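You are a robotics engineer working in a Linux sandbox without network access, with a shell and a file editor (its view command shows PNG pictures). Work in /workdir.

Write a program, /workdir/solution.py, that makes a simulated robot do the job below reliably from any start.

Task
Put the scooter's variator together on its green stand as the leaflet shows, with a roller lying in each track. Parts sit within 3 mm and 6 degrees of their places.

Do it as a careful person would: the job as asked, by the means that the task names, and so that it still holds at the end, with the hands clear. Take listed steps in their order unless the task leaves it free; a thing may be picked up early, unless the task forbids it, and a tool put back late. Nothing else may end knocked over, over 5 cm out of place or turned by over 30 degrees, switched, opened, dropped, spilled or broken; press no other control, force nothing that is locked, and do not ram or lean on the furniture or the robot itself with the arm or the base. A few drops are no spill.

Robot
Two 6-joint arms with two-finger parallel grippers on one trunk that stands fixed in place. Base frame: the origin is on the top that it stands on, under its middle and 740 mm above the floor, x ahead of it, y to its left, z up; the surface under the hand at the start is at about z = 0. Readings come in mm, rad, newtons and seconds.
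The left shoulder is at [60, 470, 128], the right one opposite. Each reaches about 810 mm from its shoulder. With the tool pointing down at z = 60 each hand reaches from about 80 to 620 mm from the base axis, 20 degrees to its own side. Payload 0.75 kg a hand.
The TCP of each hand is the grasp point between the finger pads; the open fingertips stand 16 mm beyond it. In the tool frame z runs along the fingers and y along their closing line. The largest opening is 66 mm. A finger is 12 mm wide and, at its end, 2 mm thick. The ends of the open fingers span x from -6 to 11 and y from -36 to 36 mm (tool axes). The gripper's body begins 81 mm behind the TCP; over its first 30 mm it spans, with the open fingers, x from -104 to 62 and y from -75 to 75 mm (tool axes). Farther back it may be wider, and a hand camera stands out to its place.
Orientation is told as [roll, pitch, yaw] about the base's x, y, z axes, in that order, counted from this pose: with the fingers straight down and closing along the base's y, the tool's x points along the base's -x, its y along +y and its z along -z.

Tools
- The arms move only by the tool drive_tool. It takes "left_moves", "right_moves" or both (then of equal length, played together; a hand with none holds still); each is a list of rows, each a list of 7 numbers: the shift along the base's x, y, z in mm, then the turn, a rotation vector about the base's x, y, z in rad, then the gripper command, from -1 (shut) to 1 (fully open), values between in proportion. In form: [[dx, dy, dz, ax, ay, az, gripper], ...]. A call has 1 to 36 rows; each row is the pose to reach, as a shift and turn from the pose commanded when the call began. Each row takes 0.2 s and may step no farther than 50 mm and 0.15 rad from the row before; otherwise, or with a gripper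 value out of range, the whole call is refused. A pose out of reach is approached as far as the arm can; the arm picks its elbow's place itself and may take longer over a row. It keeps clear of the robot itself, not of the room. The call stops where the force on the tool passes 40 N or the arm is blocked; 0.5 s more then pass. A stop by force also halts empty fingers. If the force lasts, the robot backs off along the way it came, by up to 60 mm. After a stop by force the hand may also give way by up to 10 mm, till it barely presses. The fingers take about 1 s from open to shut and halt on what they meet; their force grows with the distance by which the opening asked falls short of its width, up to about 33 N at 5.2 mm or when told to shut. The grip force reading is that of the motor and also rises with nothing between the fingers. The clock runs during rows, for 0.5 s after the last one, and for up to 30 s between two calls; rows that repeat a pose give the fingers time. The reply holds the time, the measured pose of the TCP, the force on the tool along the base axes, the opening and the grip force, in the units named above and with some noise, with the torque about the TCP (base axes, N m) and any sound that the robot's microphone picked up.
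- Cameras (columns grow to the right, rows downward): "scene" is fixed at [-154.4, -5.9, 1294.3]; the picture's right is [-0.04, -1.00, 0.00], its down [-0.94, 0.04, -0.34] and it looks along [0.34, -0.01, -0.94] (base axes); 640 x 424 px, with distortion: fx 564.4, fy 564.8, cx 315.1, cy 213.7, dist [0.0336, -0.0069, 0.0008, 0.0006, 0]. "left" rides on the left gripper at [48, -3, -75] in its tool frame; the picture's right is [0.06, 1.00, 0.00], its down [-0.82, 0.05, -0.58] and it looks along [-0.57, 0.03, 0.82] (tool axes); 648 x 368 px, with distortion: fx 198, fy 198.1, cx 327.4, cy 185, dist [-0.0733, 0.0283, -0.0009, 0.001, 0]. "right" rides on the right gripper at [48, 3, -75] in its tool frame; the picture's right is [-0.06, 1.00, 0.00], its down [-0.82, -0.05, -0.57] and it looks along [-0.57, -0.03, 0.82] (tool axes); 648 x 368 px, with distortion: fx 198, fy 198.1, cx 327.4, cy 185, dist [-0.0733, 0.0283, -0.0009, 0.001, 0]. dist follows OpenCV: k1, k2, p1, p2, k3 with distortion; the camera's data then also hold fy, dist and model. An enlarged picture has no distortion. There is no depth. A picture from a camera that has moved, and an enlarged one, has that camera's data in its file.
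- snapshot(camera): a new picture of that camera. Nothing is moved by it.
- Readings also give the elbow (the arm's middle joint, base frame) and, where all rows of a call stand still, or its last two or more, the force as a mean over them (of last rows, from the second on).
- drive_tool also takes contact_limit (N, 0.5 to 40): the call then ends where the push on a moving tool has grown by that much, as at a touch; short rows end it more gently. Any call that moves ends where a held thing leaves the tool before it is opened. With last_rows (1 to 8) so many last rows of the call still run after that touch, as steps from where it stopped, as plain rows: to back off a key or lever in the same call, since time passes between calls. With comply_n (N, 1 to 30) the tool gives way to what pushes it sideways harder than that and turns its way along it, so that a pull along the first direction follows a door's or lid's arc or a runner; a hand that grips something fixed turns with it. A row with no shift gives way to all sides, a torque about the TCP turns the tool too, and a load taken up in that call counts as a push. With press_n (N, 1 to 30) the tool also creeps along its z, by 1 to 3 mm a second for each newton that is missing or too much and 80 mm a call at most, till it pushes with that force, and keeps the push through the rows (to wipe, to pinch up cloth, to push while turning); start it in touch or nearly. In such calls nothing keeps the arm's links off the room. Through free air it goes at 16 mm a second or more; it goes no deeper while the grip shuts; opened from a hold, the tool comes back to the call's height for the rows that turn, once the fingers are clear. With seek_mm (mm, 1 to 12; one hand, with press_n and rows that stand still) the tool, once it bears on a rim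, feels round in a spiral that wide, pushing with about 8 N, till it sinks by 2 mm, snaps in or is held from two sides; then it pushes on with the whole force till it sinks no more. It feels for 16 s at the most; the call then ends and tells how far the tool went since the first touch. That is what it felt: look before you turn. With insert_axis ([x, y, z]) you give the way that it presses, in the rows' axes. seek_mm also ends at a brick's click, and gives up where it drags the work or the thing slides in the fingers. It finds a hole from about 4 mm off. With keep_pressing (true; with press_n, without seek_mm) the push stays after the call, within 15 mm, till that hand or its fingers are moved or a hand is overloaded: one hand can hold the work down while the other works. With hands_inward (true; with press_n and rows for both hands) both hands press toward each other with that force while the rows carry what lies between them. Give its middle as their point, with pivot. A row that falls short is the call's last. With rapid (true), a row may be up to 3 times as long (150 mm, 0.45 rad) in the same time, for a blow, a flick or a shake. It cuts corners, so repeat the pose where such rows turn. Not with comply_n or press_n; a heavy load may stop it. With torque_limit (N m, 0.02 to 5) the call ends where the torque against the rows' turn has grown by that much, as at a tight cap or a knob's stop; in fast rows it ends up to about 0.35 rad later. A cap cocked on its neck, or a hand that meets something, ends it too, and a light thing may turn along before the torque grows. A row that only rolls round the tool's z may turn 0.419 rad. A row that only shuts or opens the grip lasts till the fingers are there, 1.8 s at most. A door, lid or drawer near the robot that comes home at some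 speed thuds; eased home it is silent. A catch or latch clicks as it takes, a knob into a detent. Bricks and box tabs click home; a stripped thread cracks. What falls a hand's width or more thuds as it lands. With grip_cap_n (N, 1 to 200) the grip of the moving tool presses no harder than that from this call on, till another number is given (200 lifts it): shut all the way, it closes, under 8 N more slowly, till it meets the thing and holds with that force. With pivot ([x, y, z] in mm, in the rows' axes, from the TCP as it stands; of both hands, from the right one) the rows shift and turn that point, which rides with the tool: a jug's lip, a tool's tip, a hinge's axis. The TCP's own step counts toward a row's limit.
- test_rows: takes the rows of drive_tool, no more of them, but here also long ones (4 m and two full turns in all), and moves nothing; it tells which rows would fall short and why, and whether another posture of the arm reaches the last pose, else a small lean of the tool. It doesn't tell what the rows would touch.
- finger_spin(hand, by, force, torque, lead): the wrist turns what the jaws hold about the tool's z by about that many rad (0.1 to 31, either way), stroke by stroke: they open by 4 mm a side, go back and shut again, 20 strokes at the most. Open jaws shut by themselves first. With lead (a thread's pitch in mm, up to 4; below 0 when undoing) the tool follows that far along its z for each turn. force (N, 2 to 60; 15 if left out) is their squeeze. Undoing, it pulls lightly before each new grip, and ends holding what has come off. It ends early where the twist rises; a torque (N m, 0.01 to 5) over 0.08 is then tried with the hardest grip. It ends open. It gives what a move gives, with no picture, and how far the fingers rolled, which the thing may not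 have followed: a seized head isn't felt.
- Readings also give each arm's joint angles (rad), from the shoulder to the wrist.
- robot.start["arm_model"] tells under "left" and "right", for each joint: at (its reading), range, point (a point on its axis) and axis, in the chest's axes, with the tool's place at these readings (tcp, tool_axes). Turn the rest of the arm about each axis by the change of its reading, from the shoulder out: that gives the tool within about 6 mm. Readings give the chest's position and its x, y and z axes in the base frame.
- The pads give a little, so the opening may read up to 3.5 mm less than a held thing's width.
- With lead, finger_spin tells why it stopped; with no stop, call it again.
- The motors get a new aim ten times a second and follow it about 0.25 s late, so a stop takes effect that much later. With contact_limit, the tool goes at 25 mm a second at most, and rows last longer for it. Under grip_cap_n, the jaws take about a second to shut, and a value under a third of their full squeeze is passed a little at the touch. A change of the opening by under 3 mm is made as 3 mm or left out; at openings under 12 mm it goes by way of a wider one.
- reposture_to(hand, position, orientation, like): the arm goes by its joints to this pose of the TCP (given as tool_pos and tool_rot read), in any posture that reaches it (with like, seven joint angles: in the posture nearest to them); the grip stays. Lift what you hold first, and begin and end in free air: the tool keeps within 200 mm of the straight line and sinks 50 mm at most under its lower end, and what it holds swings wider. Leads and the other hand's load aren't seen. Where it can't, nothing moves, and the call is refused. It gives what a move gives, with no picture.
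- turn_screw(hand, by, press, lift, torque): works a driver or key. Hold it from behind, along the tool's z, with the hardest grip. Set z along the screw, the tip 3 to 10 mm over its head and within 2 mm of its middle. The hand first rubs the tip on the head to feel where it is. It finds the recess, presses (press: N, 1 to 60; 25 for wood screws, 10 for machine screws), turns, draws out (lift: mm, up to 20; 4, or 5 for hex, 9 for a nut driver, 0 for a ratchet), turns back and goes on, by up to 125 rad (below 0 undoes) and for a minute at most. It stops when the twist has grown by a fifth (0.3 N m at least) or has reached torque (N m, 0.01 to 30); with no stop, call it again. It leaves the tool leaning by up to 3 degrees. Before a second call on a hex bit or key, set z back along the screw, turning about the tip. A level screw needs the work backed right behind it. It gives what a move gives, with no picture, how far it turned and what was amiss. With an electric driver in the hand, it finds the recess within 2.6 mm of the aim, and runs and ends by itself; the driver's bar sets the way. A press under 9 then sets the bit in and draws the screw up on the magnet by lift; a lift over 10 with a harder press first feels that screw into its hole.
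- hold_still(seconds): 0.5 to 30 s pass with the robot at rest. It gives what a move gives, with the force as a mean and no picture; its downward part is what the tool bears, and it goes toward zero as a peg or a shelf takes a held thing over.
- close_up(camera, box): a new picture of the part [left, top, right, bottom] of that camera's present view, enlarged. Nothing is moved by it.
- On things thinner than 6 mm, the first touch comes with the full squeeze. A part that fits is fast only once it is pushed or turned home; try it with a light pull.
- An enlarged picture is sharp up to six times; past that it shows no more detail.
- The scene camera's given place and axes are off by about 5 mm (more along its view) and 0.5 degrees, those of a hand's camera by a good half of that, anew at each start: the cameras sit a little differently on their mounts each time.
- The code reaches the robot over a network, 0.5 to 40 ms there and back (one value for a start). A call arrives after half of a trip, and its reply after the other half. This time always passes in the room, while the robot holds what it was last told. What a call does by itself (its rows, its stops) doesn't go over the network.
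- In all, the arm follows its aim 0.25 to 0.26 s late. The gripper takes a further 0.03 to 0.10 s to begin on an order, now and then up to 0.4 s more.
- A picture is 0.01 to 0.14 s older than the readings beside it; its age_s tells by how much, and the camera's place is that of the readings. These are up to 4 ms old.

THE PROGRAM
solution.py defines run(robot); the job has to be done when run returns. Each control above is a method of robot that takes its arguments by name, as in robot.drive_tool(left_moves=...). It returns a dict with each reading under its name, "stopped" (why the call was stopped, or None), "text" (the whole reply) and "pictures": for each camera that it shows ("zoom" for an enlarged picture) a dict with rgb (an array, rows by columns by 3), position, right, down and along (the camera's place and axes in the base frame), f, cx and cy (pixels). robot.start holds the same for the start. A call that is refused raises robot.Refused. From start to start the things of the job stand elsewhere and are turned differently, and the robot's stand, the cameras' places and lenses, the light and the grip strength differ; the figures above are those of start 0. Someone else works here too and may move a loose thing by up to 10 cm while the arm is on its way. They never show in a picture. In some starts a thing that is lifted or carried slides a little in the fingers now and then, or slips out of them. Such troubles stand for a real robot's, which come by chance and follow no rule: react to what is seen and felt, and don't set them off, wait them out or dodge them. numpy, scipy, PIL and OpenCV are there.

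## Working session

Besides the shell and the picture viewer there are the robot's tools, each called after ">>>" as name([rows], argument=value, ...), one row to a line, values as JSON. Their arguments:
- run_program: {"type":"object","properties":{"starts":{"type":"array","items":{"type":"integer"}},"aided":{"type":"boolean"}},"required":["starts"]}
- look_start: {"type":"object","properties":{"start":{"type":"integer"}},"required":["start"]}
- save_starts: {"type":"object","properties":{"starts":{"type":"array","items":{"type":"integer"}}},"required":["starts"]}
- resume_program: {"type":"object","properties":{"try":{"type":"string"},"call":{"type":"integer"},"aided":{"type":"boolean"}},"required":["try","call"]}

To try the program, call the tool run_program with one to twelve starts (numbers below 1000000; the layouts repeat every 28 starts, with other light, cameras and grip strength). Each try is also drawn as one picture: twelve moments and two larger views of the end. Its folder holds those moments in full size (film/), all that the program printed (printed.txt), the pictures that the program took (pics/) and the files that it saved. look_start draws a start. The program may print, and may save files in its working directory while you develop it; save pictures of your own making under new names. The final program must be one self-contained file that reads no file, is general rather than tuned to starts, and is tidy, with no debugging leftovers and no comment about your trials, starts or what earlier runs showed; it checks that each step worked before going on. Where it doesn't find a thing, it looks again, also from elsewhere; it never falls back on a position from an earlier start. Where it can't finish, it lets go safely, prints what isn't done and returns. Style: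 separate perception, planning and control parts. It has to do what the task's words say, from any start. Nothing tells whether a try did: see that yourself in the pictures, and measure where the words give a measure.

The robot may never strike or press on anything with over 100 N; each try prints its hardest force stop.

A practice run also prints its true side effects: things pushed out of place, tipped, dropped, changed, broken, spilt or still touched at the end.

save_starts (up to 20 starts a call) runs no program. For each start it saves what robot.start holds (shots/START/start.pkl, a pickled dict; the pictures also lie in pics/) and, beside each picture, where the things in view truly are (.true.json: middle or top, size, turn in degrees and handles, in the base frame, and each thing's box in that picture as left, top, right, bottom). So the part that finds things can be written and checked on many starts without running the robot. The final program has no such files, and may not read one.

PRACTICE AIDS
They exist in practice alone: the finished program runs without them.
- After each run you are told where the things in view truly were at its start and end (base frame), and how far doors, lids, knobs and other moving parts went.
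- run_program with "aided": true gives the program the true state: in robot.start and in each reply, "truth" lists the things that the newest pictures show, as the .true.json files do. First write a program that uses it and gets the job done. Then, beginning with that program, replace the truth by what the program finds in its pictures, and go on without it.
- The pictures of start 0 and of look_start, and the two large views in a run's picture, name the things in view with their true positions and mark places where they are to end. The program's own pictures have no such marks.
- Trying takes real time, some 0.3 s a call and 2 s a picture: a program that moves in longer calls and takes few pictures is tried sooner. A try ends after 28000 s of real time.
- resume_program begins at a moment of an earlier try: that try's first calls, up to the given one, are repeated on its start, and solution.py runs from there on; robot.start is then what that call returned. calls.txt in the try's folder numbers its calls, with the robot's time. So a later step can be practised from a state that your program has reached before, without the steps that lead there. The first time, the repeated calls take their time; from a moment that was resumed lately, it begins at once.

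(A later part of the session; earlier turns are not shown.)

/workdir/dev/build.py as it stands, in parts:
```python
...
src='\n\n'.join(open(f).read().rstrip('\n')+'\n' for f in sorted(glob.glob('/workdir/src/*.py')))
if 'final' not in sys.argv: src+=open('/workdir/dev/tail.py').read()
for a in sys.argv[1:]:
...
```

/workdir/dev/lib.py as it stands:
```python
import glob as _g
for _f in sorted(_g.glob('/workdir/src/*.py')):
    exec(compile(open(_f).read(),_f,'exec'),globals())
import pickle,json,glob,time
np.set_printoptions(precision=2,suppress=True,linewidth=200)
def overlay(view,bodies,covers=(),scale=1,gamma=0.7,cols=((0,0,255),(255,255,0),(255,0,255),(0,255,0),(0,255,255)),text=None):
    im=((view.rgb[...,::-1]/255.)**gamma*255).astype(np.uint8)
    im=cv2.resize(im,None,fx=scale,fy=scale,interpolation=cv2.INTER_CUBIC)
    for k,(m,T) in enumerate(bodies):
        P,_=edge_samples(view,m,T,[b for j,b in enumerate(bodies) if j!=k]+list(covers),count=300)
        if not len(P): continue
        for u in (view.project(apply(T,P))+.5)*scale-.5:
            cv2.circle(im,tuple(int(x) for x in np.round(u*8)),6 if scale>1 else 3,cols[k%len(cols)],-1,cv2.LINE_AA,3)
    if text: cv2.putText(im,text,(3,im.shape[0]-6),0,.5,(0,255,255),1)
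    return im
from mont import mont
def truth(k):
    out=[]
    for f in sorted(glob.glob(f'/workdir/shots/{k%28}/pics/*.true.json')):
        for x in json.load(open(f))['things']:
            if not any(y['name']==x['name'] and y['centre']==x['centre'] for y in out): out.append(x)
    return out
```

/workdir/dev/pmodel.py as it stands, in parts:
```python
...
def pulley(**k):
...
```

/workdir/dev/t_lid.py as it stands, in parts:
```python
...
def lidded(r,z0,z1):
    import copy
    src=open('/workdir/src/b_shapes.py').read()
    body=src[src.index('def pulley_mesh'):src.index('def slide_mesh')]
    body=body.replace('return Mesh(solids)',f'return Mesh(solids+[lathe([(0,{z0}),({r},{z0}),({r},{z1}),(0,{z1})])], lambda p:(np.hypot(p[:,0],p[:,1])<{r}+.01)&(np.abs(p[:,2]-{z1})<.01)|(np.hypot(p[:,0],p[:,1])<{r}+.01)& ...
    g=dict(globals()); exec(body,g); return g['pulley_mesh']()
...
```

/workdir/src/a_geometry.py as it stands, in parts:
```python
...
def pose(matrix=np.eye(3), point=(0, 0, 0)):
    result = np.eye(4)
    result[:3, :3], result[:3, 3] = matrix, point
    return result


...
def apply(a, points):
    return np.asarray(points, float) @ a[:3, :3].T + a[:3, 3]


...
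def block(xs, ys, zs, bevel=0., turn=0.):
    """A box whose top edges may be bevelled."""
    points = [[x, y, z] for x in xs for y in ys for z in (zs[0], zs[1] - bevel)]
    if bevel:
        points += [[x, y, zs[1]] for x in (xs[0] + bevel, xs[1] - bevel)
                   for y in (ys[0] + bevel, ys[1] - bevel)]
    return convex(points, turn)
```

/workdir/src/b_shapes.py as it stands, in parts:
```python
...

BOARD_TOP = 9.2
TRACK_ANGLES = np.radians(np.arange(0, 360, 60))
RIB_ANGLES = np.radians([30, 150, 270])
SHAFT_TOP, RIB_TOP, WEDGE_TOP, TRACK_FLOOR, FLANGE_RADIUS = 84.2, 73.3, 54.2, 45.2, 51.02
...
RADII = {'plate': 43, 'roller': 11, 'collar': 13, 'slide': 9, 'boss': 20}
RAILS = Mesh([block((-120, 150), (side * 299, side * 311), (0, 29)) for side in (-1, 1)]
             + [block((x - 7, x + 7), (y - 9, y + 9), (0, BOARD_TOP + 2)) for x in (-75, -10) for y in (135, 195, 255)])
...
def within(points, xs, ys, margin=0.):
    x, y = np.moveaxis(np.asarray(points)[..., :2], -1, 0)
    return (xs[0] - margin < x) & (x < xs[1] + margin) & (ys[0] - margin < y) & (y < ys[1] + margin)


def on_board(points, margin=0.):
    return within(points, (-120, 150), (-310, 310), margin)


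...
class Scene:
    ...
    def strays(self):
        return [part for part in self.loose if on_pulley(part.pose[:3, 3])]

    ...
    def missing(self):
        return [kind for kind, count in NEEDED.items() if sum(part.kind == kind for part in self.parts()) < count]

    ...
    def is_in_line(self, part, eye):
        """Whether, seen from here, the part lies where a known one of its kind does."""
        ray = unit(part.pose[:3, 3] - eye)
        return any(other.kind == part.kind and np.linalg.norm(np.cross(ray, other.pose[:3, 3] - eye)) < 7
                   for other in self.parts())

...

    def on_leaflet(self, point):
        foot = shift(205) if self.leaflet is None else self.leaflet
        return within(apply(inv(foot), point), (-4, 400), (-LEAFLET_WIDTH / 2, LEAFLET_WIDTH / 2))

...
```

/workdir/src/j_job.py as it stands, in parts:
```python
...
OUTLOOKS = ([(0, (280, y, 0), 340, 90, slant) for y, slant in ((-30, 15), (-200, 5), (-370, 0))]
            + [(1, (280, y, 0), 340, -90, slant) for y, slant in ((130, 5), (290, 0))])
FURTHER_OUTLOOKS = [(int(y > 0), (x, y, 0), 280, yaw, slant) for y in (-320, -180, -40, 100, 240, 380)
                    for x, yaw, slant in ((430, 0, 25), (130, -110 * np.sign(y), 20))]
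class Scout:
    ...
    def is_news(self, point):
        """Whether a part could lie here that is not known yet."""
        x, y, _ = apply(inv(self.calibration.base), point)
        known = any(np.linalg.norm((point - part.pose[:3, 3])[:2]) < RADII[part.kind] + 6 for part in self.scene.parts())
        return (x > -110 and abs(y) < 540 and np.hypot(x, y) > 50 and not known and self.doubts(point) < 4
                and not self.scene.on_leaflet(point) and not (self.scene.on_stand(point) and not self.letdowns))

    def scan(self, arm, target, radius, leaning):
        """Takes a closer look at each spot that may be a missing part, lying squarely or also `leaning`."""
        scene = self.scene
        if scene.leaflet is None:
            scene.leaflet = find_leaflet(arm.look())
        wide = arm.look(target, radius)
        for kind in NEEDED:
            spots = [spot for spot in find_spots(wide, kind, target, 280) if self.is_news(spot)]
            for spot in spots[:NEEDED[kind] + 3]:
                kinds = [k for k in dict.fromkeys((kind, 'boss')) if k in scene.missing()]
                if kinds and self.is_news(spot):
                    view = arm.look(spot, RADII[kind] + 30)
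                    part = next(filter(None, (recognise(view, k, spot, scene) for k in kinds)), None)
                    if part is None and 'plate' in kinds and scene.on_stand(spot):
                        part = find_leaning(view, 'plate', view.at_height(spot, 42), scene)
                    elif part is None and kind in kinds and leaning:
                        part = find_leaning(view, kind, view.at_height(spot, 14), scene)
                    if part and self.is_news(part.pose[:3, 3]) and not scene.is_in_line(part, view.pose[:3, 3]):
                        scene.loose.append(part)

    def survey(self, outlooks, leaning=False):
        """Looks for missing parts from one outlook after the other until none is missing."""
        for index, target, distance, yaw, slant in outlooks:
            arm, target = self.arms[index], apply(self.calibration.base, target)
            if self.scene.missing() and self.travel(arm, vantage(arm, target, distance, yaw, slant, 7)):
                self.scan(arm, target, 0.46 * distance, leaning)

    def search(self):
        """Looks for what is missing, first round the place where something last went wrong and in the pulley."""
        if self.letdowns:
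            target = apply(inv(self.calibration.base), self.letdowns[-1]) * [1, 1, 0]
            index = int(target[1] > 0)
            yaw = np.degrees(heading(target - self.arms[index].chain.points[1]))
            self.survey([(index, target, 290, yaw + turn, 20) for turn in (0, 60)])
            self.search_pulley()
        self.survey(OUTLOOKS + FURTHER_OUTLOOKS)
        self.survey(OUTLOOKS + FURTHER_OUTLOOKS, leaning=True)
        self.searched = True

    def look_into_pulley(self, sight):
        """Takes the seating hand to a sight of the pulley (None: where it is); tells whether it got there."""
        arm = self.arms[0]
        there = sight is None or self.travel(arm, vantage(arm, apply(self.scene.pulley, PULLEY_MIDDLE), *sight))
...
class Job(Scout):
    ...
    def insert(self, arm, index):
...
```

View /tmp/a.png

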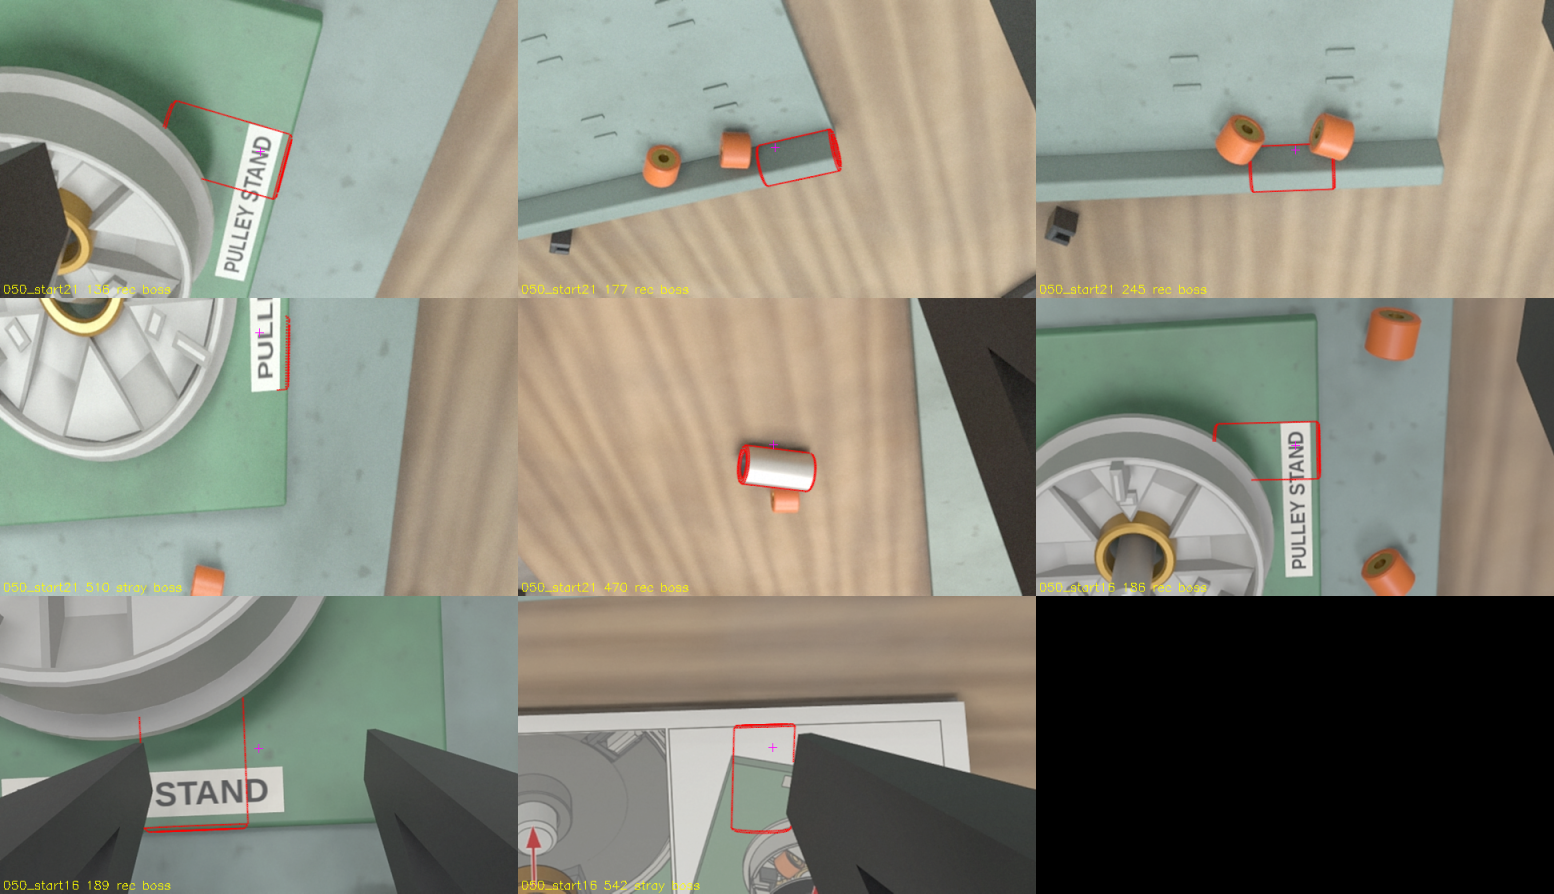

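```bash
cd /workdir && grep "PLAN roller\|Setback\|test_rows" runs/050_start20/log.txt | cut -c1-140 | sed -n '4,30p'; for r in 048_start328 043_start272 036_start244 046_start300; do [ -f runs/$r/log.txt ] && grep -H "PLAN roller.*tips (-2[123].,1[345]" runs/$r/log.txt | cut -c1-140; done; sed -n 1,25p dev/t_plan.py | cut -c1-200
```

```text
161   202 PLAN roller right lean 0 open 25 cost 0.17 tips (-116,-92,21) spot False way 2
164   208 PLAN roller right lean 0 open 25 cost 0.04 tips (-117,-94,24) spot False way 1
187   246 PLAN roller right lean 10 open 25 cost 0.37 tips (-161,111,14) spot False way 2
189   253 PLAN roller right lean 10 open 25 cost 0.23 tips (-162,111,12) spot False way 1
208   280 PLAN roller right lean -20 open 25 cost 0.73 tips (-230,143,6) spot (1,-128,9) way 1
210   285 PRINT Setback: there is no way to take a roller
247   334 PLAN roller right lean 10 open 25 cost 0.27 tips (-122,170,12) spot False way 1
250   339 PLAN roller right lean 10 open 25 cost 0.18 tips (-119,170,21) spot False way 1
271   370 PLAN roller right lean -20 open 25 cost 0.92 tips (-230,142,6) spot (1,-128,9) way 1
273   377 PRINT Setback: there is no way to take a roller
308   434 PLAN roller left lean 0 open 29 cost 0.14 tips (-105,272,14) spot (-70,100,9) way 1
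310   438 PLAN roller left lean 0 open 29 cost 0.01 tips (-104,273,13) spot (-70,100,9) way 1
321   459 PLAN roller right lean 0 open 25 cost 0.22 tips (-71,100,21) spot False way 2
323   464 PLAN roller right lean 0 open 25 cost 0.04 tips (-71,101,21) spot False way 1
341   488 PLAN roller left lean 0 open 29 cost 0.79 tips (-24,280,14) spot (-70,100,9) way 1
344   493 PLAN roller left lean -20 open 29 cost 0.74 tips (-24,284,13) spot (-70,100,9) way 2
355   516 PLAN roller right lean 0 open 25 cost 0.27 tips (-70,101,20) spot False way 2
357   523 PLAN roller right lean 0 open 25 cost 0.06 tips (-69,99,21) spot False way 1
378   558 PLAN roller left lean -20 open 25 cost 0.93 tips (-230,144,6) spot (-70,100,9) way 1
381   562 PLAN roller left lean -20 open 25 cost 0.94 tips (-233,144,5) spot (-70,100,9) way 1
393   586 PLAN roller right lean 0 open 25 cost 0.22 tips (-71,102,22) spot False way 2
396   591 PLAN roller right lean 0 open 25 cost 0.04 tips (-68,100,21) spot False way 1
532   818 PRINT Setback: injected
604   954 PRINT Setback: injected
699  1106 PRINT Setback: injected
715  1128 PRINT Setback: injected
runs/048_start328/log.txt:125   145 PLAN roller right lean -20 open 25 cost 0.69 tips (-231,146,11) spot False way 1
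runs/048_start328/log.txt:128   149 PLAN roller right lean -20 open 20 cost 1.43 tips (-233,141,6) spot (38,-128,9) way 3
from lib import *
import sys
KN={'pulley boss':'boss','roller weight':'roller','slide piece':'slide','thrust collar':'collar','ramp plate':'plate'}
def parts_of(k):
    tr=truth(k); C=np.array([x for x in tr if x['name']=='variator pulley'][0]['centre'])*[1,1,0]; out=[]
    for x in tr:
        if x['name'] not in KN: continue
        kind=KN[x['name']]; c=np.array(x['centre'],float)-C; yaw=np.radians(x['yaw']); h=x['foot_top_z']
        if kind=='roller': R=np.eye(3) if h[1]-h[0]<15 else rot_z(yaw+np.pi/2)@ON_SIDE
        elif kind=='plate': R=np.eye(3); c[2]=17
        elif x['tilt']>45: R=rot_z(np.random.rand()*6.28 if kind=='slide' else 0)@ON_SIDE
        else: R=rot_z(yaw)
        out.append(Part(kind,pose(R,c)))
    return C,out
def leaf(k,C):
    lf=[x for x in truth(k) if x['name']=='leaflet']
    return pose(rot_z(np.radians(lf[0]['yaw']+90)),np.array(lf[0]['centre'])*[1,1,0]-C)@shift(-96.5) if lf else shift(185,-20)
class Fake:
    def __init__(s,k): s.start=pickle.load(open(f'/workdir/shots/{k}/start.pkl','rb'))
def setup(k):
    C,parts=parts_of(k); job=Job(Fake(k)); cal=job.calibration; cal.rough_base=shift(*-C); cal.adopt(cal.errors); job.scene.loose=parts; job.scene.leaflet=leaf(k,C)
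    for a in job.arms: a.q=a.joints_for(a.rest()); a.width=20; a.accepts=lambda *g,a=a: a.path_through(g) is not None
    def use(arm):
        for b in job.arms:
            if b is not arm: b.q=b.joints_for(b.rest())
```

```bash
cd /workdir && python - <<'E'
import sys; sys.path.insert(0,'/workdir/dev'); from ed import *
sub('src/b_shapes.py','''    def on_leaflet(self, point):''','''    def buries(self, part):
        """Whether a boss, which no colour tells from the rails or the stand's label, would reach into a fixed thing."""
        x, y, z = apply(part.pose, np.outer((-12, 0, 12), Z)).T
        in_rail = within(np.c_[x, np.abs(y)], BOARD_XS, RAIL_YS, 5)
        under_flange = np.hypot(x - self.pulley[0, 3], y - self.pulley[1, 3]) < FLANGE_RADIUS + 2
        return part.kind == 'boss' and np.any((in_rail | under_flange) & (z < 34))

    def on_leaflet(self, point):''')
sub('src/b_shapes.py',"BOARD_TOP = 9.2\n","BOARD_TOP, BOARD_XS, BOARD_YS, RAIL_YS = 9.2, (-120, 150), (-310, 310), np.array([299, 311])\n")
sub('src/b_shapes.py',"block((-120, 150), (side * 299, side * 311), (0, 29))","block(BOARD_XS, side * RAIL_YS, (0, 29))")
sub('src/b_shapes.py',"within(points, (-120, 150), (-310, 310), margin)","within(points, BOARD_XS, BOARD_YS, margin)")
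sub('src/j_job.py','''                    if part and self.is_news(part.pose[:3, 3]) and not scene.is_in_line(part, view.pose[:3, 3]):
''','''                    if (part and self.is_news(part.pose[:3, 3]) and not scene.buries(part)
                            and not scene.is_in_line(part, view.pose[:3, 3])):
''')
sub('src/j_job.py','''        self.survey(OUTLOOKS + FURTHER_OUTLOOKS)
        self.survey(OUTLOOKS + FURTHER_OUTLOOKS, leaning=True)
''','''        self.survey(OUTLOOKS + FURTHER_OUTLOOKS)
        if self.scene.missing():
            # The missing part may have knocked another away and lie in its place.
            self.scene.loose = self.scene.strays()
            self.survey(OUTLOOKS + FURTHER_OUTLOOKS)
        self.survey(OUTLOOKS + FURTHER_OUTLOOKS, leaning=True)
''')
E
sed -n '/^def find_leaning/,/^# ---/p' src/d_finders.py; cat dev/lib.py | head -20
```

```text
def find_leaning(view, kind, spot, scene):
    """The part of this kind that leans on something near a spot, outside the pulley; or None."""
    fit = find_stray(view, kind, spot, scene)
    return Part(kind, fit.pose) if fit and np.linalg.norm((fit.pose - scene.pulley)[:2, 3]) > 35 else None


def find_again(view, part, scene):
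    """The part as a closer view shows it, or None if it is gone."""
    kind, spot = part.kind, part.pose[:3, 3]
    if on_pulley(spot):
        fit = refit(view, kind, part.pose, scene.bodies())
        return Part(kind, fit.pose) if fit.score > 0.45 else None
    seen = recognise(view, kind, spot, scene, part.pose)
    return seen if seen or kind == 'slide' else find_leaning(view, kind, spot, scene)
import glob as _g
for _f in sorted(_g.glob('/workdir/src/*.py')):
    exec(compile(open(_f).read(),_f,'exec'),globals())
import pickle,json,glob,time
np.set_printoptions(precision=2,suppress=True,linewidth=200)
def overlay(view,bodies,covers=(),scale=1,gamma=0.7,cols=((0,0,255),(255,255,0),(255,0,255),(0,255,0),(0,255,255)),text=None):
    im=((view.rgb[...,::-1]/255.)**gamma*255).astype(np.uint8)
    im=cv2.resize(im,None,fx=scale,fy=scale,interpolation=cv2.INTER_CUBIC)
    for k,(m,T) in enumerate(bodies):
        P,_=edge_samples(view,m,T,[b for j,b in enumerate(bodies) if j!=k]+list(covers),count=300)
        if not len(P): continue
        for u in (view.project(apply(T,P))+.5)*scale-.5:
            cv2.circle(im,tuple(int(x) for x in np.round(u*8)),6 if scale>1 else 3,cols[k%len(cols)],-1,cv2.LINE_AA,3)
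    if text: cv2.putText(im,text,(3,im.shape[0]-6),0,.5,(0,255,255),1)
    return im
from mont import mont
def truth(k):
    out=[]
    for f in sorted(glob.glob(f'/workdir/shots/{k%28}/pics/*.true.json')):
        for x in json.load(open(f))['things']:
```

```bash
cd /workdir && ls && ls backup dev && wc -l src/*.py && diff -r backup/src_046 src
```

```text
backup
dev
pics
runs
shots
solution.py
src
start0
backup:
final_023.py
solution_final_042.py
solution_final_047.py
src_023
src_023_ok
src_028
src_032
src_042
src_046

dev:
__pycache__
basic.py
build.py
calfit.py
dr.sh
draw.py
dynfit.py
ed.py
geo.py
kin.py
lg.sh
lib.py
mont.py
pfit.py
pmodel.py
replay.py
stats.py
t_before.py
t_close.py
t_col.py
t_dbg.py
t_dbg2.py
t_depth.py
t_final.py
t_final2.py
t_hov.py
t_ik.py
t_last.py
t_leaf.py
t_lean.py
t_lean2.py
t_lid.py
t_lid2.py
t_lid3.py
t_load.py
t_map.py
t_margins.py
t_mc.py
t_mc2.py
t_moved.py
t_odd.py
t_p0.py
t_p1.py
t_p2.py
t_pinch.py
t_plan.py
t_rand.py
t_rec.py
t_rerec.py
t_seat.py
t_sends.py
t_spots.py
t_stray.py
t_top.py
t_view.py
tail.py
unused.py
x_drop.py
x_drop2.py
x_drop3.py
x_foot.py
     9 src/0_head.py
   155 src/a_geometry.py
   177 src/b_shapes.py
   211 src/c_vision.py
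   279 src/d_finders.py
    79 src/e_chain.py
    71 src/f_calibration.py
    68 src/g_terrain.py
   264 src/h_plans.py
   298 src/i_arm.py
   425 src/j_job.py
  2036 total
diff -r backup/src_046/b_shapes.py src/b_shapes.py
5c5
< BOARD_TOP = 9.2
---
> BOARD_TOP, BOARD_XS, BOARD_YS, RAIL_YS = 9.2, (-120, 150), (-310, 310), np.array([299, 311])
80c80
< RAILS = Mesh([block((-120, 150), (side * 299, side * 311), (0, 29)) for side in (-1, 1)]
---
> RAILS = Mesh([block(BOARD_XS, side * RAIL_YS, (0, 29)) for side in (-1, 1)]
110c110
<     return within(points, (-120, 150), (-310, 310), margin)
---
>     return within(points, BOARD_XS, BOARD_YS, margin)
158a159,165
> 
>     def buries(self, part):
>         """Whether a boss, which no colour tells from the rails or the stand's label, would reach into a fixed thing."""
>         x, y, z = apply(part.pose, np.outer((-12, 0, 12), Z)).T
>         in_rail = within(np.c_[x, np.abs(y)], BOARD_XS, RAIL_YS, 5)
>         under_flange = np.hypot(x - self.pulley[0, 3], y - self.pulley[1, 3]) < FLANGE_RADIUS + 2
>         return part.kind == 'boss' and np.any((in_rail | under_flange) & (z < 34))
diff -r backup/src_046/j_job.py src/j_job.py
152c152,153
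<                     if part and self.is_news(part.pose[:3, 3]) and not scene.is_in_line(part, view.pose[:3, 3]):
---
>                     if (part and self.is_news(part.pose[:3, 3]) and not scene.buries(part)
>                             and not scene.is_in_line(part, view.pose[:3, 3])):
170a172,175
>         if self.scene.missing():
>             # The missing part may have knocked another away and lie in its place.
>             self.scene.loose = self.scene.strays()
>             self.survey(OUTLOOKS + FURTHER_OUTLOOKS)
```

```bash
cd /workdir && cat src/0_head.py src/a_geometry.py src/b_shapes.py src/c_vision.py
```

```text
"""Puts a scooter variator together on its stand: boss, six rollers, three slide pieces, ramp plate, collar."""
from collections import namedtuple
from functools import cache
from itertools import cycle, islice, product

import cv2
import numpy as np
from scipy.spatial import ConvexHull
from scipy.spatial.transform import Rotation
# ----------------------------------------------------------------------------------------------
# Geometry: poses (4 x 4, mm) and triangle meshes
# ----------------------------------------------------------------------------------------------

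X, Y, Z = np.eye(3)


def rot(vector):
    return cv2.Rodrigues(np.array(vector, float))[0]


def rot_z(angle):
    return rot(Z * angle)


def rotvec(matrix):
    return Rotation.from_matrix(matrix[:3, :3]).as_rotvec()


def pose(matrix=np.eye(3), point=(0, 0, 0)):
    result = np.eye(4)
    result[:3, :3], result[:3, 3] = matrix, point
    return result


def shift(x=0., y=0., z=0.):
    return pose(point=(x, y, z))


def inv(a):
    return pose(a[:3, :3].T, -a[:3, :3].T @ a[:3, 3])


def apply(a, points):
    return np.asarray(points, float) @ a[:3, :3].T + a[:3, 3]


def step_pose(step):
    """The pose of a turn (first three numbers) and a shift (last three)."""
    return pose(rot(step[:3]), step[3:6])


def pose_step(a):
    return np.r_[rotvec(a), a[:3, 3]]


def is_near(a, b, distance, angle):
    step = pose_step(inv(a) @ b)
    return np.linalg.norm(step[3:]) < distance and np.linalg.norm(step[:3]) < angle


def turned(a, matrix):
    """The pose turned about its own origin, by a turn given in the outer axes."""
    return pose(matrix @ a[:3, :3], a[:3, 3])


def levelled(a, point):
    """The upright pose that keeps this pose's heading and the place of one of its points."""
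    matrix = rot_z(heading(a[:, 0]))
    return pose(matrix, apply(a, point) - matrix @ point)


def unit(v):
    return v / np.maximum(np.linalg.norm(v, axis=-1, keepdims=True), 1e-12)


def swing(a, b):
    """The shortest turn that takes direction a to direction b."""
    axis = np.cross(a, b)
    return rot(unit(axis) * np.arctan2(np.linalg.norm(axis), np.dot(a, b)))


def angle_between(a, b):
    return np.arctan2(np.linalg.norm(np.cross(a, b)), np.dot(a, b))


def heading(v):
    return np.arctan2(v[1], v[0])


def wrap(angle):
    return (angle + np.pi) % (2 * np.pi) - np.pi


def orthonormal(matrix):
    u, _, vt = np.linalg.svd(matrix)
    return u @ vt


class Mesh:
    """Triangles and the edges between them; `seam` tells edges where solids merge unseen."""

    def __init__(self, solids, seam=None):
        starts = np.cumsum([0] + [len(v) for v, _ in solids])
        self.vertices = np.vstack([v for v, _ in solids]).astype(float)
        self.faces = np.vstack([f + s for (_, f), s in zip(solids, starts)])
        a, b, c = self.vertices[self.faces].transpose(1, 0, 2)
        self.normals = unit(np.cross(b - a, c - a))
        sides = {}
        for k, (p, q, r) in enumerate(self.faces.tolist()):
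            for i, j in ((p, q), (q, r), (r, p)):
                sides.setdefault((min(i, j), max(i, j)), []).append(k)
        shared = {e: f for e, f in sides.items() if len(f) == 2}
        edges, pairs = np.array(list(shared)), np.array(list(shared.values()))
        bend = np.einsum('ij,ij->i', *self.normals[pairs.T])
        keep = bend < 0.9999
        if seam:
            keep &= ~seam(self.vertices[edges].mean(1))
        self.edges, self.pairs, self.sharp = edges[keep], pairs[keep], bend[keep] < 0.94
        self.radius = np.linalg.norm(self.vertices, axis=1).max()


def lathe(profile, n=48, arc=None):
    """Turns an anticlockwise (radius, height) outline about z; arc(radius) may limit the sweep."""
    columns = n + 1 if arc else n
    vertices, faces = [], []
    for i, (r, z) in enumerate(profile):
        angles = np.linspace(*(arc(r) if arc else (0, 2 * np.pi)), n + 1)[:columns]
        vertices += [[r * np.cos(a), r * np.sin(a), z] for a in angles]
        j = (i + 1) % len(profile)
        for k in range(n):
            m = (k + 1) % columns
            if r > 0:
                faces.append([i * columns + k, i * columns + m, j * columns + m])
            if profile[j][0] > 0:
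                faces.append([i * columns + k, j * columns + m, j * columns + k])
    if arc:
        for i in range(1, len(profile) - 1):
            faces += [[0, i * columns, (i + 1) * columns], [n, (i + 1) * columns + n, i * columns + n]]
    return np.array(vertices), np.array(faces)


def tube(outer, inner, length, outer_bevel, inner_bevel):
    h, a, b = length / 2, outer_bevel, inner_bevel
    return lathe([(inner + b, -h), (outer - a, -h), (outer, a - h), (outer, h - a),
                  (outer - a, h), (inner + b, h), (inner, h - b), (inner, b - h)], 40)


def convex(points, turn=0.):
    points = np.array(points, float)
    hull = ConvexHull(points)
    faces = hull.simplices.copy()
    a, b, c = points[faces].transpose(1, 0, 2)
    flipped = np.einsum('ij,ij->i', np.cross(b - a, c - a), hull.equations[:, :3]) < 0
    faces[flipped] = faces[flipped, ::-1]
    return points @ rot_z(turn).T, faces


def block(xs, ys, zs, bevel=0., turn=0.):
    """A box whose top edges may be bevelled."""
    points = [[x, y, z] for x in xs for y in ys for z in (zs[0], zs[1] - bevel)]
    if bevel:
        points += [[x, y, zs[1]] for x in (xs[0] + bevel, xs[1] - bevel)
                   for y in (ys[0] + bevel, ys[1] - bevel)]
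    return convex(points, turn)
# ----------------------------------------------------------------------------------------------
# Shapes of the things. The pulley's frame lies on the table under its shaft, x away from the label.
# ----------------------------------------------------------------------------------------------

BOARD_TOP, BOARD_XS, BOARD_YS, RAIL_YS = 9.2, (-120, 150), (-310, 310), np.array([299, 311])
TRACK_ANGLES = np.radians(np.arange(0, 360, 60))
RIB_ANGLES = np.radians([30, 150, 270])
SHAFT_TOP, RIB_TOP, WEDGE_TOP, TRACK_FLOOR, FLANGE_RADIUS = 84.2, 73.3, 54.2, 45.2, 51.02
PULLEY_MIDDLE = 60 * Z
LEAFLET_WIDTH, LEAFLET_SLOPE = 420., 1.75


def pulley_solids():
    solids = [block((-69.6, 69.6), (-74.6, 74.6), (BOARD_TOP, 19.1)),
              block((-66.6, -55.55), (-35, 35), (18, 19.25)),
              lathe([(20, 28), (FLANGE_RADIUS, 38.75), (FLANGE_RADIUS, 42.25), (47, 45.3), (47, 64.65), (46.4, 65.25),
                     (44.75, 65.25), (43.75, 64.25), (43.75, 37), (20, 37)]),
              lathe([(10.77, 30), (15, 30), (15, 54.25), (14, 55.25), (11.77, 55.25), (10.77, 54.25)], 32),
              lathe([(0, 19), (7, 19), (7, SHAFT_TOP - 1.5), (5.5, SHAFT_TOP), (0, SHAFT_TOP)], 32)]
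    for angle in RIB_ANGLES:
        solids.append(block((34, 46), (-2, 2), (53, RIB_TOP), 1.4, angle))
        solids.append(block((24, 28.8), (-3.5, 3.5), (53, 58.25), 1.2, angle))
    for angle in TRACK_ANGLES:
        wedge = [[44.2, 0, 37], [44.2, 0, WEDGE_TOP]]
        for tip, z in ((14.75, 37), (14.75, WEDGE_TOP - 1.2), (17.15, WEDGE_TOP)):
            wedge += [[tip, 0, z]] + [[40.6, s * (40.6 - tip) * np.tan(np.pi / 6), z] for s in (-1, 1)]
        solids.append(convex(wedge, angle + np.pi / 6))
        floor = ((27.1, 36), (27.1, TRACK_FLOOR), (44.2, 53.25), (44.2, 36))
        solids.append(convex([[x, y, z] for y in (-7.36, 7.36) for x, z in floor], angle))
        solids.append(block((11, 27.1), (-7.36, 7.36), (36, TRACK_FLOOR), 0, angle))
    return solids


def lidded_pulley_mesh():
    """The pulley with only the edges that stay in sight when the plate lies in it or on it."""
    def seam(p):
        return (np.hypot(p[:, 0], p[:, 1]) < 44.6) & (p[:, 2] < 80.1)
    return Mesh(pulley_solids() + [lathe([(0, 60), (44.5, 60), (44.5, 80), (0, 80)])], seam)


def slide_mesh():
    """A U that opens along +x, with bevels on top."""
    back = block((-6.05, -1.8), (-5.55, 5.55), (-7.4, 7.4), 1.2)
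    legs = [block((-3.1, 6.05), ys, (-7.4, 7.4), 1.2) for ys in ((-5.55, -2.35), (2.35, 5.55))]

    def seam(p):
        return (np.abs(p[:, 0] + 2.45) < 0.7) & (np.abs(p[:, 1]) > 2) & (p[:, 2] < 6.5)
    return Mesh([back, *legs], seam)


def plate_mesh():
    """The origin lies in the underside; the notches are at the ribs' angles."""
    def sweep(start):
        return lambda r: (start + np.arcsin(6.35 / r), start + 2 * np.pi / 3 - np.arcsin(6.35 / r))

    def seam(p):
        from_notch = np.abs(wrap(3 * (np.arctan2(p[:, 1], p[:, 0]) - RIB_ANGLES[0]))) / 3
        return (np.abs(np.hypot(p[:, 0], p[:, 1]) - 28) < 0.5) & (from_notch > 0.22)
    disc = lathe([(7.3, 0), (28.2, 0), (28.2, 2.45), (11.45, 2.45), (11.45, 10.1), (11.05, 10.5), (7.3, 10.5)])
    wings = [lathe([(27.9, 0), (42.5, 0), (42.5, 2.45), (27.9, 2.45)], 16, sweep(a)) for a in RIB_ANGLES]
    return Mesh([disc, *wings], seam)


def finger_mesh(opening):
    """Both fingers in the hand's frame: the tool's axes, with the origin midway between the tips."""
    def section(side, back):
        return [[x, side * (opening / 2 + y), -back] for x in (-5 - 0.367 * back, 5 + 0.226 * back)
                for y in (-0.14 + 0.103 * back, 1.5 + 0.366 * back)]
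    return Mesh([convex(section(side, 0) + section(side, 60)) for side in (-1, 1)])


PULLEY, LIDDED_PULLEY = Mesh(pulley_solids()), lidded_pulley_mesh()
MESHES = {'boss': Mesh([tube(10.5, 7.25, 38, 0.8, 0.8)]),
          'roller': Mesh([tube(9, 6.3, 14, 0.7, 0.01), tube(6.3, 3.3, 14, 0.01, 0.01)]),
          'slide': slide_mesh(),
          'plate': plate_mesh(),
          'collar': Mesh([tube(12.5, 7.25, 8, 0.4, 0.8)])}
NEEDED = {'plate': 1, 'roller': 6, 'collar': 1, 'slide': 3, 'boss': 1}
RADII = {'plate': 43, 'roller': 11, 'collar': 13, 'slide': 9, 'boss': 20}
RAILS = Mesh([block(BOARD_XS, side * RAIL_YS, (0, 29)) for side in (-1, 1)]
             + [block((x - 7, x + 7), (y - 9, y + 9), (0, BOARD_TOP + 2)) for x in (-75, -10) for y in (135, 195, 255)])

# How each part can lie: its turn, the height of its origin, and the range of yaws that look different.
ON_SIDE = rot(Y * np.pi / 2)
RESTS = {'boss': [(np.eye(3), 19, 1), (ON_SIDE, 10.5, 180)],
         'roller': [(np.eye(3), 7, 1), (ON_SIDE, 9, 180)],
         'collar': [(np.eye(3), 4, 1), (ON_SIDE, 12.5, 180)],
         'plate': [(np.eye(3), 7.8, 120), (np.eye(3), 0, 120)],
         'slide': [(np.eye(3), 7.4, 360), (ON_SIDE, 6.05, 180), (ON_SIDE.T, 6.05, 180), (rot(X * np.pi / 2), 5.55, 360)]}
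UPSIDE_DOWN = pose(rot(X * np.pi))
# The turns about their own z in which the parts fit that are not round.
SPINS = {'slide': [0], 'plate': np.radians([0, 120, 240])}

Part = namedtuple('Part', 'kind pose')

# The leaflet's steps, in order. A part first meets the pulley `entry` mm above its seat.
Seat = namedtuple('Seat', 'kind pose entry')
SEATS = ([Seat('boss', shift(z=44.1), 59.1)]
         + [Seat('roller', pose(rot_z(a)) @ pose(rot(X * np.pi / 2), (24.7, 0, WEDGE_TOP)), 9) for a in TRACK_ANGLES]
         + [Seat('slide', pose(rot_z(a)) @ shift(35.3, 0, 61.6), 19.1) for a in RIB_ANGLES]
         + [Seat('plate', shift(z=63.2), 21), Seat('collar', shift(z=77.7), 10.5)])


def within(points, xs, ys, margin=0.):
    x, y = np.moveaxis(np.asarray(points)[..., :2], -1, 0)
    return (xs[0] - margin < x) & (x < xs[1] + margin) & (ys[0] - margin < y) & (y < ys[1] + margin)


def on_board(points, margin=0.):
    return within(points, BOARD_XS, BOARD_YS, margin)


def on_pulley(point):
    """Whether the middle of a part at rest lies too high for the work top and the stand."""
    return point[2] > 40


class Scene:
    """What is known to be where. All poses are in the frame that the pulley had when it was first seen."""

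    def __init__(self):
        self.pulley, self.leaflet, self.loose, self.seated = np.eye(4), None, [], set()

    def seat(self, index):
        return SEATS[index]._replace(pose=self.pulley @ SEATS[index].pose)

    def vacant(self):
        return [index for index in range(len(SEATS)) if index not in self.seated]

    def strays(self):
        return [part for part in self.loose if on_pulley(part.pose[:3, 3])]

    def parts(self):
        return self.loose + [Part(*self.seat(index)[:2]) for index in self.seated]

    def bodies(self, without=None):
        return [(PULLEY, self.pulley)] + [(MESHES[part.kind], part.pose) for part in self.parts() if part is not without]

    def missing(self):
        return [kind for kind, count in NEEDED.items() if sum(part.kind == kind for part in self.parts()) < count]

    def forget(self, part):
        self.loose = [other for other in self.loose if other is not part]

    def is_in_line(self, part, eye):
        """Whether, seen from here, the part lies where a known one of its kind does."""
        ray = unit(part.pose[:3, 3] - eye)
        return any(other.kind == part.kind and np.linalg.norm(np.cross(ray, other.pose[:3, 3] - eye)) < 7
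                   for other in self.parts())

    def on_stand(self, point, margin=0.):
        return within(apply(inv(self.pulley), point), (-70, 70), (-75, 75), margin)

    def out_from_under(self, part):
        """The shift that takes a part on the stand out from under the pulley's flange."""
        points = apply(inv(self.pulley) @ part.pose, MESHES[part.kind].vertices)
        depth = max(FLANGE_RADIUS - np.hypot(*points[:, :2].T).min(), 0) * (not on_pulley(part.pose[:3, 3]))
        return depth * 1.2 * unit((part.pose - self.pulley)[:2, 3])

    def buries(self, part):
        """Whether a boss, which no colour tells from the rails or the stand's label, would reach into a fixed thing."""
        x, y, z = apply(part.pose, np.outer((-12, 0, 12), Z)).T
        in_rail = within(np.c_[x, np.abs(y)], BOARD_XS, RAIL_YS, 5)
        under_flange = np.hypot(x - self.pulley[0, 3], y - self.pulley[1, 3]) < FLANGE_RADIUS + 2
        return part.kind == 'boss' and np.any((in_rail | under_flange) & (z < 34))

    def on_leaflet(self, point):
        foot = shift(205) if self.leaflet is None else self.leaflet
        return within(apply(inv(foot), point), (-4, 400), (-LEAFLET_WIDTH / 2, LEAFLET_WIDTH / 2))

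    def floors_near(self, point, margin):
        """The heights of the surfaces that lie within `margin` of a point."""
        radius = np.linalg.norm((point - self.pulley[:3, 3])[:2])
        surfaces = {0.: not on_board(point, 7 - margin),
                    BOARD_TOP: on_board(point, margin) and not self.on_stand(point, -margin),
                    19.1: self.on_stand(point, margin) and radius > 50 - margin}
        return [height for height, there in surfaces.items() if there]
# ----------------------------------------------------------------------------------------------
# Perception: fitting a known shape to the edges in a picture
# ----------------------------------------------------------------------------------------------

class View:
    """A picture with its lens, the camera's `pose`, and the `covers` (camera frame) that hide things."""

    def __init__(self, picture):
        self.rgb = np.asarray(picture['rgb'])
        self.f = np.array([picture['f'], picture.get('fy', picture['f'])], float)
        self.centre = np.array([picture['cx'], picture['cy']], float)
        self.dist = np.array(picture.get('dist', np.zeros(5)), float)
        axes = np.array([picture[k] for k in ('right', 'down', 'along')]).T
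        self.pose = pose(orthonormal(axes), picture['position'])
        self.size = np.array(self.rgb.shape[1::-1])
        self.smooth = cv2.GaussianBlur(np.sqrt(self.rgb.astype(np.float32) + 8) * 16, (0, 0), 0.8)
        self.maps, self.covers = {}, []

    def project(self, points):
        points = np.asarray(points, float)
        x, y = np.moveaxis(points[..., :2] / np.maximum(points[..., 2:], 1e-3), -1, 0)
        k1, k2, p1, p2, _ = self.dist
        r2 = x * x + y * y
        gain = 1 + k1 * r2 + k2 * r2 * r2
        return np.stack([x * gain + 2 * p1 * x * y + p2 * (r2 + 2 * x * x),
                         y * gain + p1 * (r2 + 2 * y * y) + 2 * p2 * x * y], -1) * self.f + self.centre

    def rays(self, pixels):
        matrix = np.array([[self.f[0], 0, self.centre[0]], [0, self.f[1], self.centre[1]], [0, 0, 1]])
        flat = cv2.undistortPoints(np.array(pixels, float).reshape(-1, 1, 2), matrix, self.dist)[:, 0]
        return unit(np.c_[flat, np.ones(len(flat))])

    def pixels_of(self, points):
        return self.project(apply(inv(self.pose), points))

    def at_height(self, point, height):
        """The point at this height that is seen in line with another."""
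        eye = self.pose[:3, 3]
        return eye + (point - eye) * (height - eye[2]) / (point[2] - eye[2])

    def covers_with(self, bodies):
        return self.covers + [(mesh, inv(self.pose) @ place) for mesh, place in bodies]

    def inside(self, pixels, margin=3):
        return np.all((pixels >= margin) & (pixels <= self.size - 1 - margin), axis=-1)

    def sample(self, pixels, image=None):
        grid = np.asarray(pixels, np.float32)
        flat = grid.reshape(len(grid), -1, 2)
        image = self.smooth if image is None else image
        values = cv2.remap(image, flat, None, cv2.INTER_LINEAR, borderMode=cv2.BORDER_REPLICATE)
        return values.reshape(grid.shape[:-1] + image.shape[2:])

    def direction_maps(self, step):
        """How clearly an edge of each of eight directions runs near each cell of a coarser grid."""
        if step not in self.maps:
            dx, dy = (cv2.Sobel(self.smooth, cv2.CV_32F, *d) / 8 for d in ((1, 0), (0, 1)))
            xx, yy, xy = (dx * dx).sum(2), (dy * dy).sum(2), (dx * dy).sum(2)
            strength = np.clip((np.sqrt(xx + yy) - 1.2) / 5, 0, 1)
            norm = np.hypot(xx - yy, 2 * xy) + 1e-6
            self.maps[step] = []
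            for angle in np.arange(8) * np.pi / 4:
                agreement = np.maximum(((xx - yy) * np.cos(angle) + 2 * xy * np.sin(angle)) / norm, 0) ** 2
                spread = cv2.dilate((strength * agreement).astype(np.float32), np.ones((step | 1,) * 2, np.uint8))
                self.maps[step].append(cv2.GaussianBlur(spread, (0, 0), step / 2)[::step, ::step])
        return self.maps[step]


def hidden(points, bodies, slack=0.35):
    """Which points (camera frame) lie behind any of the (mesh, pose) bodies."""
    result = np.zeros(len(points), bool)
    distance = np.linalg.norm(points, axis=1)
    rays = points / distance[:, None]
    for mesh, place in bodies:
        along = rays @ place[:3, 3]
        near = np.nonzero(~result & (place[:3, 3] @ place[:3, 3] - along ** 2 < mesh.radius ** 2))[0]
        if not len(near):
            continue
        a, b, c = apply(place, mesh.vertices)[mesh.faces].transpose(1, 0, 2)
        normals = mesh.normals @ place[:3, :3].T
        offset = np.einsum('ij,ij->i', normals, a)
        a, b, c, normals, offset = (v[offset < 0] for v in (a, b, c, normals, offset))
        within = np.ones((len(near), len(a)), bool)
        for p, q in ((a, b), (b, c), (c, a)):
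            within &= rays[near].astype(np.float32) @ unit(np.cross(p, q)).T.astype(np.float32) <= 1e-6
        i, j = np.nonzero(within)
        i = near[i]
        depth = offset[j] / np.minimum(np.einsum('ij,ij->i', rays[i], normals[j]), -1e-9)
        result[i[(depth > 0) & (depth < distance[i] - slack)]] = True
    return result


def edge_samples(view, mesh, place, covers=(), count=400, outline_only=False):
    """Points on the mesh's visible edges and the edges' directions there, in the mesh's frame."""
    vertices = apply(place, mesh.vertices)
    facing = np.einsum('ij,ij->i', mesh.normals @ place[:3, :3].T, vertices[mesh.faces[:, 0]]) < 0
    first, second = facing[mesh.pairs.T]
    wanted = (first != second) | (mesh.sharp & first & (not outline_only))
    edges = mesh.edges[wanted & np.all(vertices[mesh.edges, 2] > 5, axis=1)]
    lengths = np.linalg.norm(np.diff(unit(vertices[edges]), axis=1)[:, 0], axis=1) * view.f[0]
    total = np.cumsum(lengths)
    if not len(total):
        return np.zeros((0, 3)), np.zeros((0, 3))
    marks = np.arange(1, total[-1], max(2., total[-1] / (3 * count)))
    k = np.searchsorted(total, marks)
    a, b = mesh.vertices[edges[k].T]
    points = b + (a - b) * ((total[k] - marks) / np.maximum(lengths[k], 1e-9))[:, None]
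    seen = apply(place, points)
    keep = np.nonzero(view.inside(view.project(seen)))[0]
    keep = keep[~hidden(seen[keep], [*covers, (mesh, place)])]
    return points[keep], unit(b - a)[keep]


def image_normals(view, place, points, tangents):
    pixels = view.project(apply(place, points))
    along = unit(view.project(apply(place, points + 0.05 * tangents)) - pixels)
    return pixels, along[:, ::-1] * [1, -1]


def nearest_edges(view, pixels, normals, reach, full=8.):
    """For each sample the offset along its normal to the likeliest edge, and that edge's weight."""
    line = pixels[:, None] + np.arange(-reach - 2, reach + 3)[:, None] * normals[:, None]
    along = (normals[:, ::-1] * [1, -1])[:, None]
    colours = sum(view.sample(line + t * along) for t in (-2, 0, 2)) / 3
    change = np.linalg.norm(colours[:, 2:] - colours[:, :-2], axis=2) / 2
    left, middle, right = change[:, :-2], change[:, 1:-1], change[:, 2:]
    peak = (middle > left) & (middle >= right) & (middle > 1.6)
    fraction = 0.5 * (left - right) / np.minimum(left - 2 * middle + right, -1e-6)
    offsets = np.arange(-reach, reach + 1) + np.clip(fraction, -0.5, 0.5)
    weights = np.minimum(middle * peak / full, 1)
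    best = np.arange(len(pixels)), np.argmax(weights * np.exp(-2 * (offsets / reach) ** 2), axis=1)
    return offsets[best], weights[best]


def edge_cells(view, place, samples, step):
    """Where in the direction maps these edge samples lie: column, row and direction."""
    pixels, normals = image_normals(view, place, *samples)
    directions = np.round(np.arctan2(normals[:, 1], normals[:, 0]) * 8 / np.pi) % 8
    return np.c_[np.round(pixels / step), directions].astype(int).tolist()


def discount(view, covers, step):
    """Wipes the edges of known bodies from the direction maps."""
    maps = view.direction_maps(step)
    for mesh, place in covers:
        for x, y, direction in edge_cells(view, place, edge_samples(view, mesh, place, covers, 1200), step):
            for k in (-1, 0, 1):
                maps[(direction + k) % 8][max(y - 1, 0):y + 2, max(x - 1, 0):x + 2] = 0


def search_shift(view, mesh, place, radius, covers=(), step=3, centre=(0, 0, 0), samples=None):
    """Swings the pose about the camera, by up to `radius` pixels, to where its edges fit best."""
    cells = edge_cells(view, place, samples or edge_samples(view, mesh, place, covers, 120), step)
    if len(cells) < 12:
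        return place, 0.
    maps, n = view.direction_maps(step), int(radius // step)
    total = np.zeros((2 * n + 1, 2 * n + 1), np.float32)
    height, width = maps[0].shape
    for x, y, direction in cells:
        x0, x1, y0, y1 = max(x - n, 0), min(x + n + 1, width), max(y - n, 0), min(y + n + 1, height)
        if x0 < x1 and y0 < y1:
            total[y0 - y + n:y1 - y + n, x0 - x + n:x1 - x + n] += maps[direction][y0:y1, x0:x1]
    y, x = np.unravel_index(total.argmax(), total.shape)
    middle = apply(place, centre)
    aim = view.rays([view.project(middle) + np.array([x - n, y - n]) * step])[0]
    return pose(swing(middle, aim)) @ place, float(total.max()) / len(cells)


Fit = namedtuple('Fit', 'pose score count')
# How many pixels away `fit_shape` looks for the edges, round by round.
NARROW, WIDE = (8, 6, 5, 4, 3, 3), (14, 10, 8, 6, 5, 4, 3, 3, 3)


def evidence(fit):
    return (fit.score - 0.35) * np.sqrt(fit.count)


def fit_shape(view, mesh, place, spread, covers=(), reaches=NARROW, expected=None, count=400, outline_only=False):
    """Refines a pose (camera frame) on the picture's edges.

    `spread` is the covariance of the step (turn, shift; own frame) from the `expected` pose.
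    The score is the share of the shape's visible edges that the picture confirms.
    """
    expected = place if expected is None else expected
    prior = np.linalg.inv(spread)
    full = 20. if outline_only else 8.
    for k, reach in enumerate(reaches):
        if k % 3 == 0:
            points, tangents = edge_samples(view, mesh, place, covers, count, outline_only)
            if len(points) < 12:
                return Fit(place, 0., len(points))
        pixels, normals = image_normals(view, place, points, tangents)
        offsets, weights = nearest_edges(view, pixels, normals, reach, full)
        slope = np.stack([np.sum((view.project(apply(place, points + 1e-3 * e)) - pixels) * normals, 1)
                          for e in np.eye(3)], 1) / 1e-3
        jacobian = np.c_[np.cross(points, slope), slope]
        pull = prior @ pose_step(inv(expected) @ place)
        step = np.zeros(6)
        for _ in range(3):
            weighted = jacobian.T * weights / (1 + ((offsets - jacobian @ step) / (0.3 * reach)) ** 2)
            step = np.linalg.solve(weighted @ jacobian + prior, weighted @ offsets - pull)
        place = place @ step_pose(step)
    agreement = np.exp(-0.5 * ((offsets - jacobian @ step) / 0.8) ** 2)
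    return Fit(place, float(np.mean(np.minimum(2.5 * weights, 1) * agreement)), len(points))


def spread_of(turn_degrees, shift_mm, axes=np.eye(3)):
    """A covariance for `fit_shape` from deviations along the given axes (columns, own frame)."""
    sigma = np.r_[np.radians(turn_degrees) * np.ones(3), shift_mm * np.ones(3)]
    both = np.kron(np.eye(2), axes)
    return both @ np.diag(sigma ** 2) @ both.T
```

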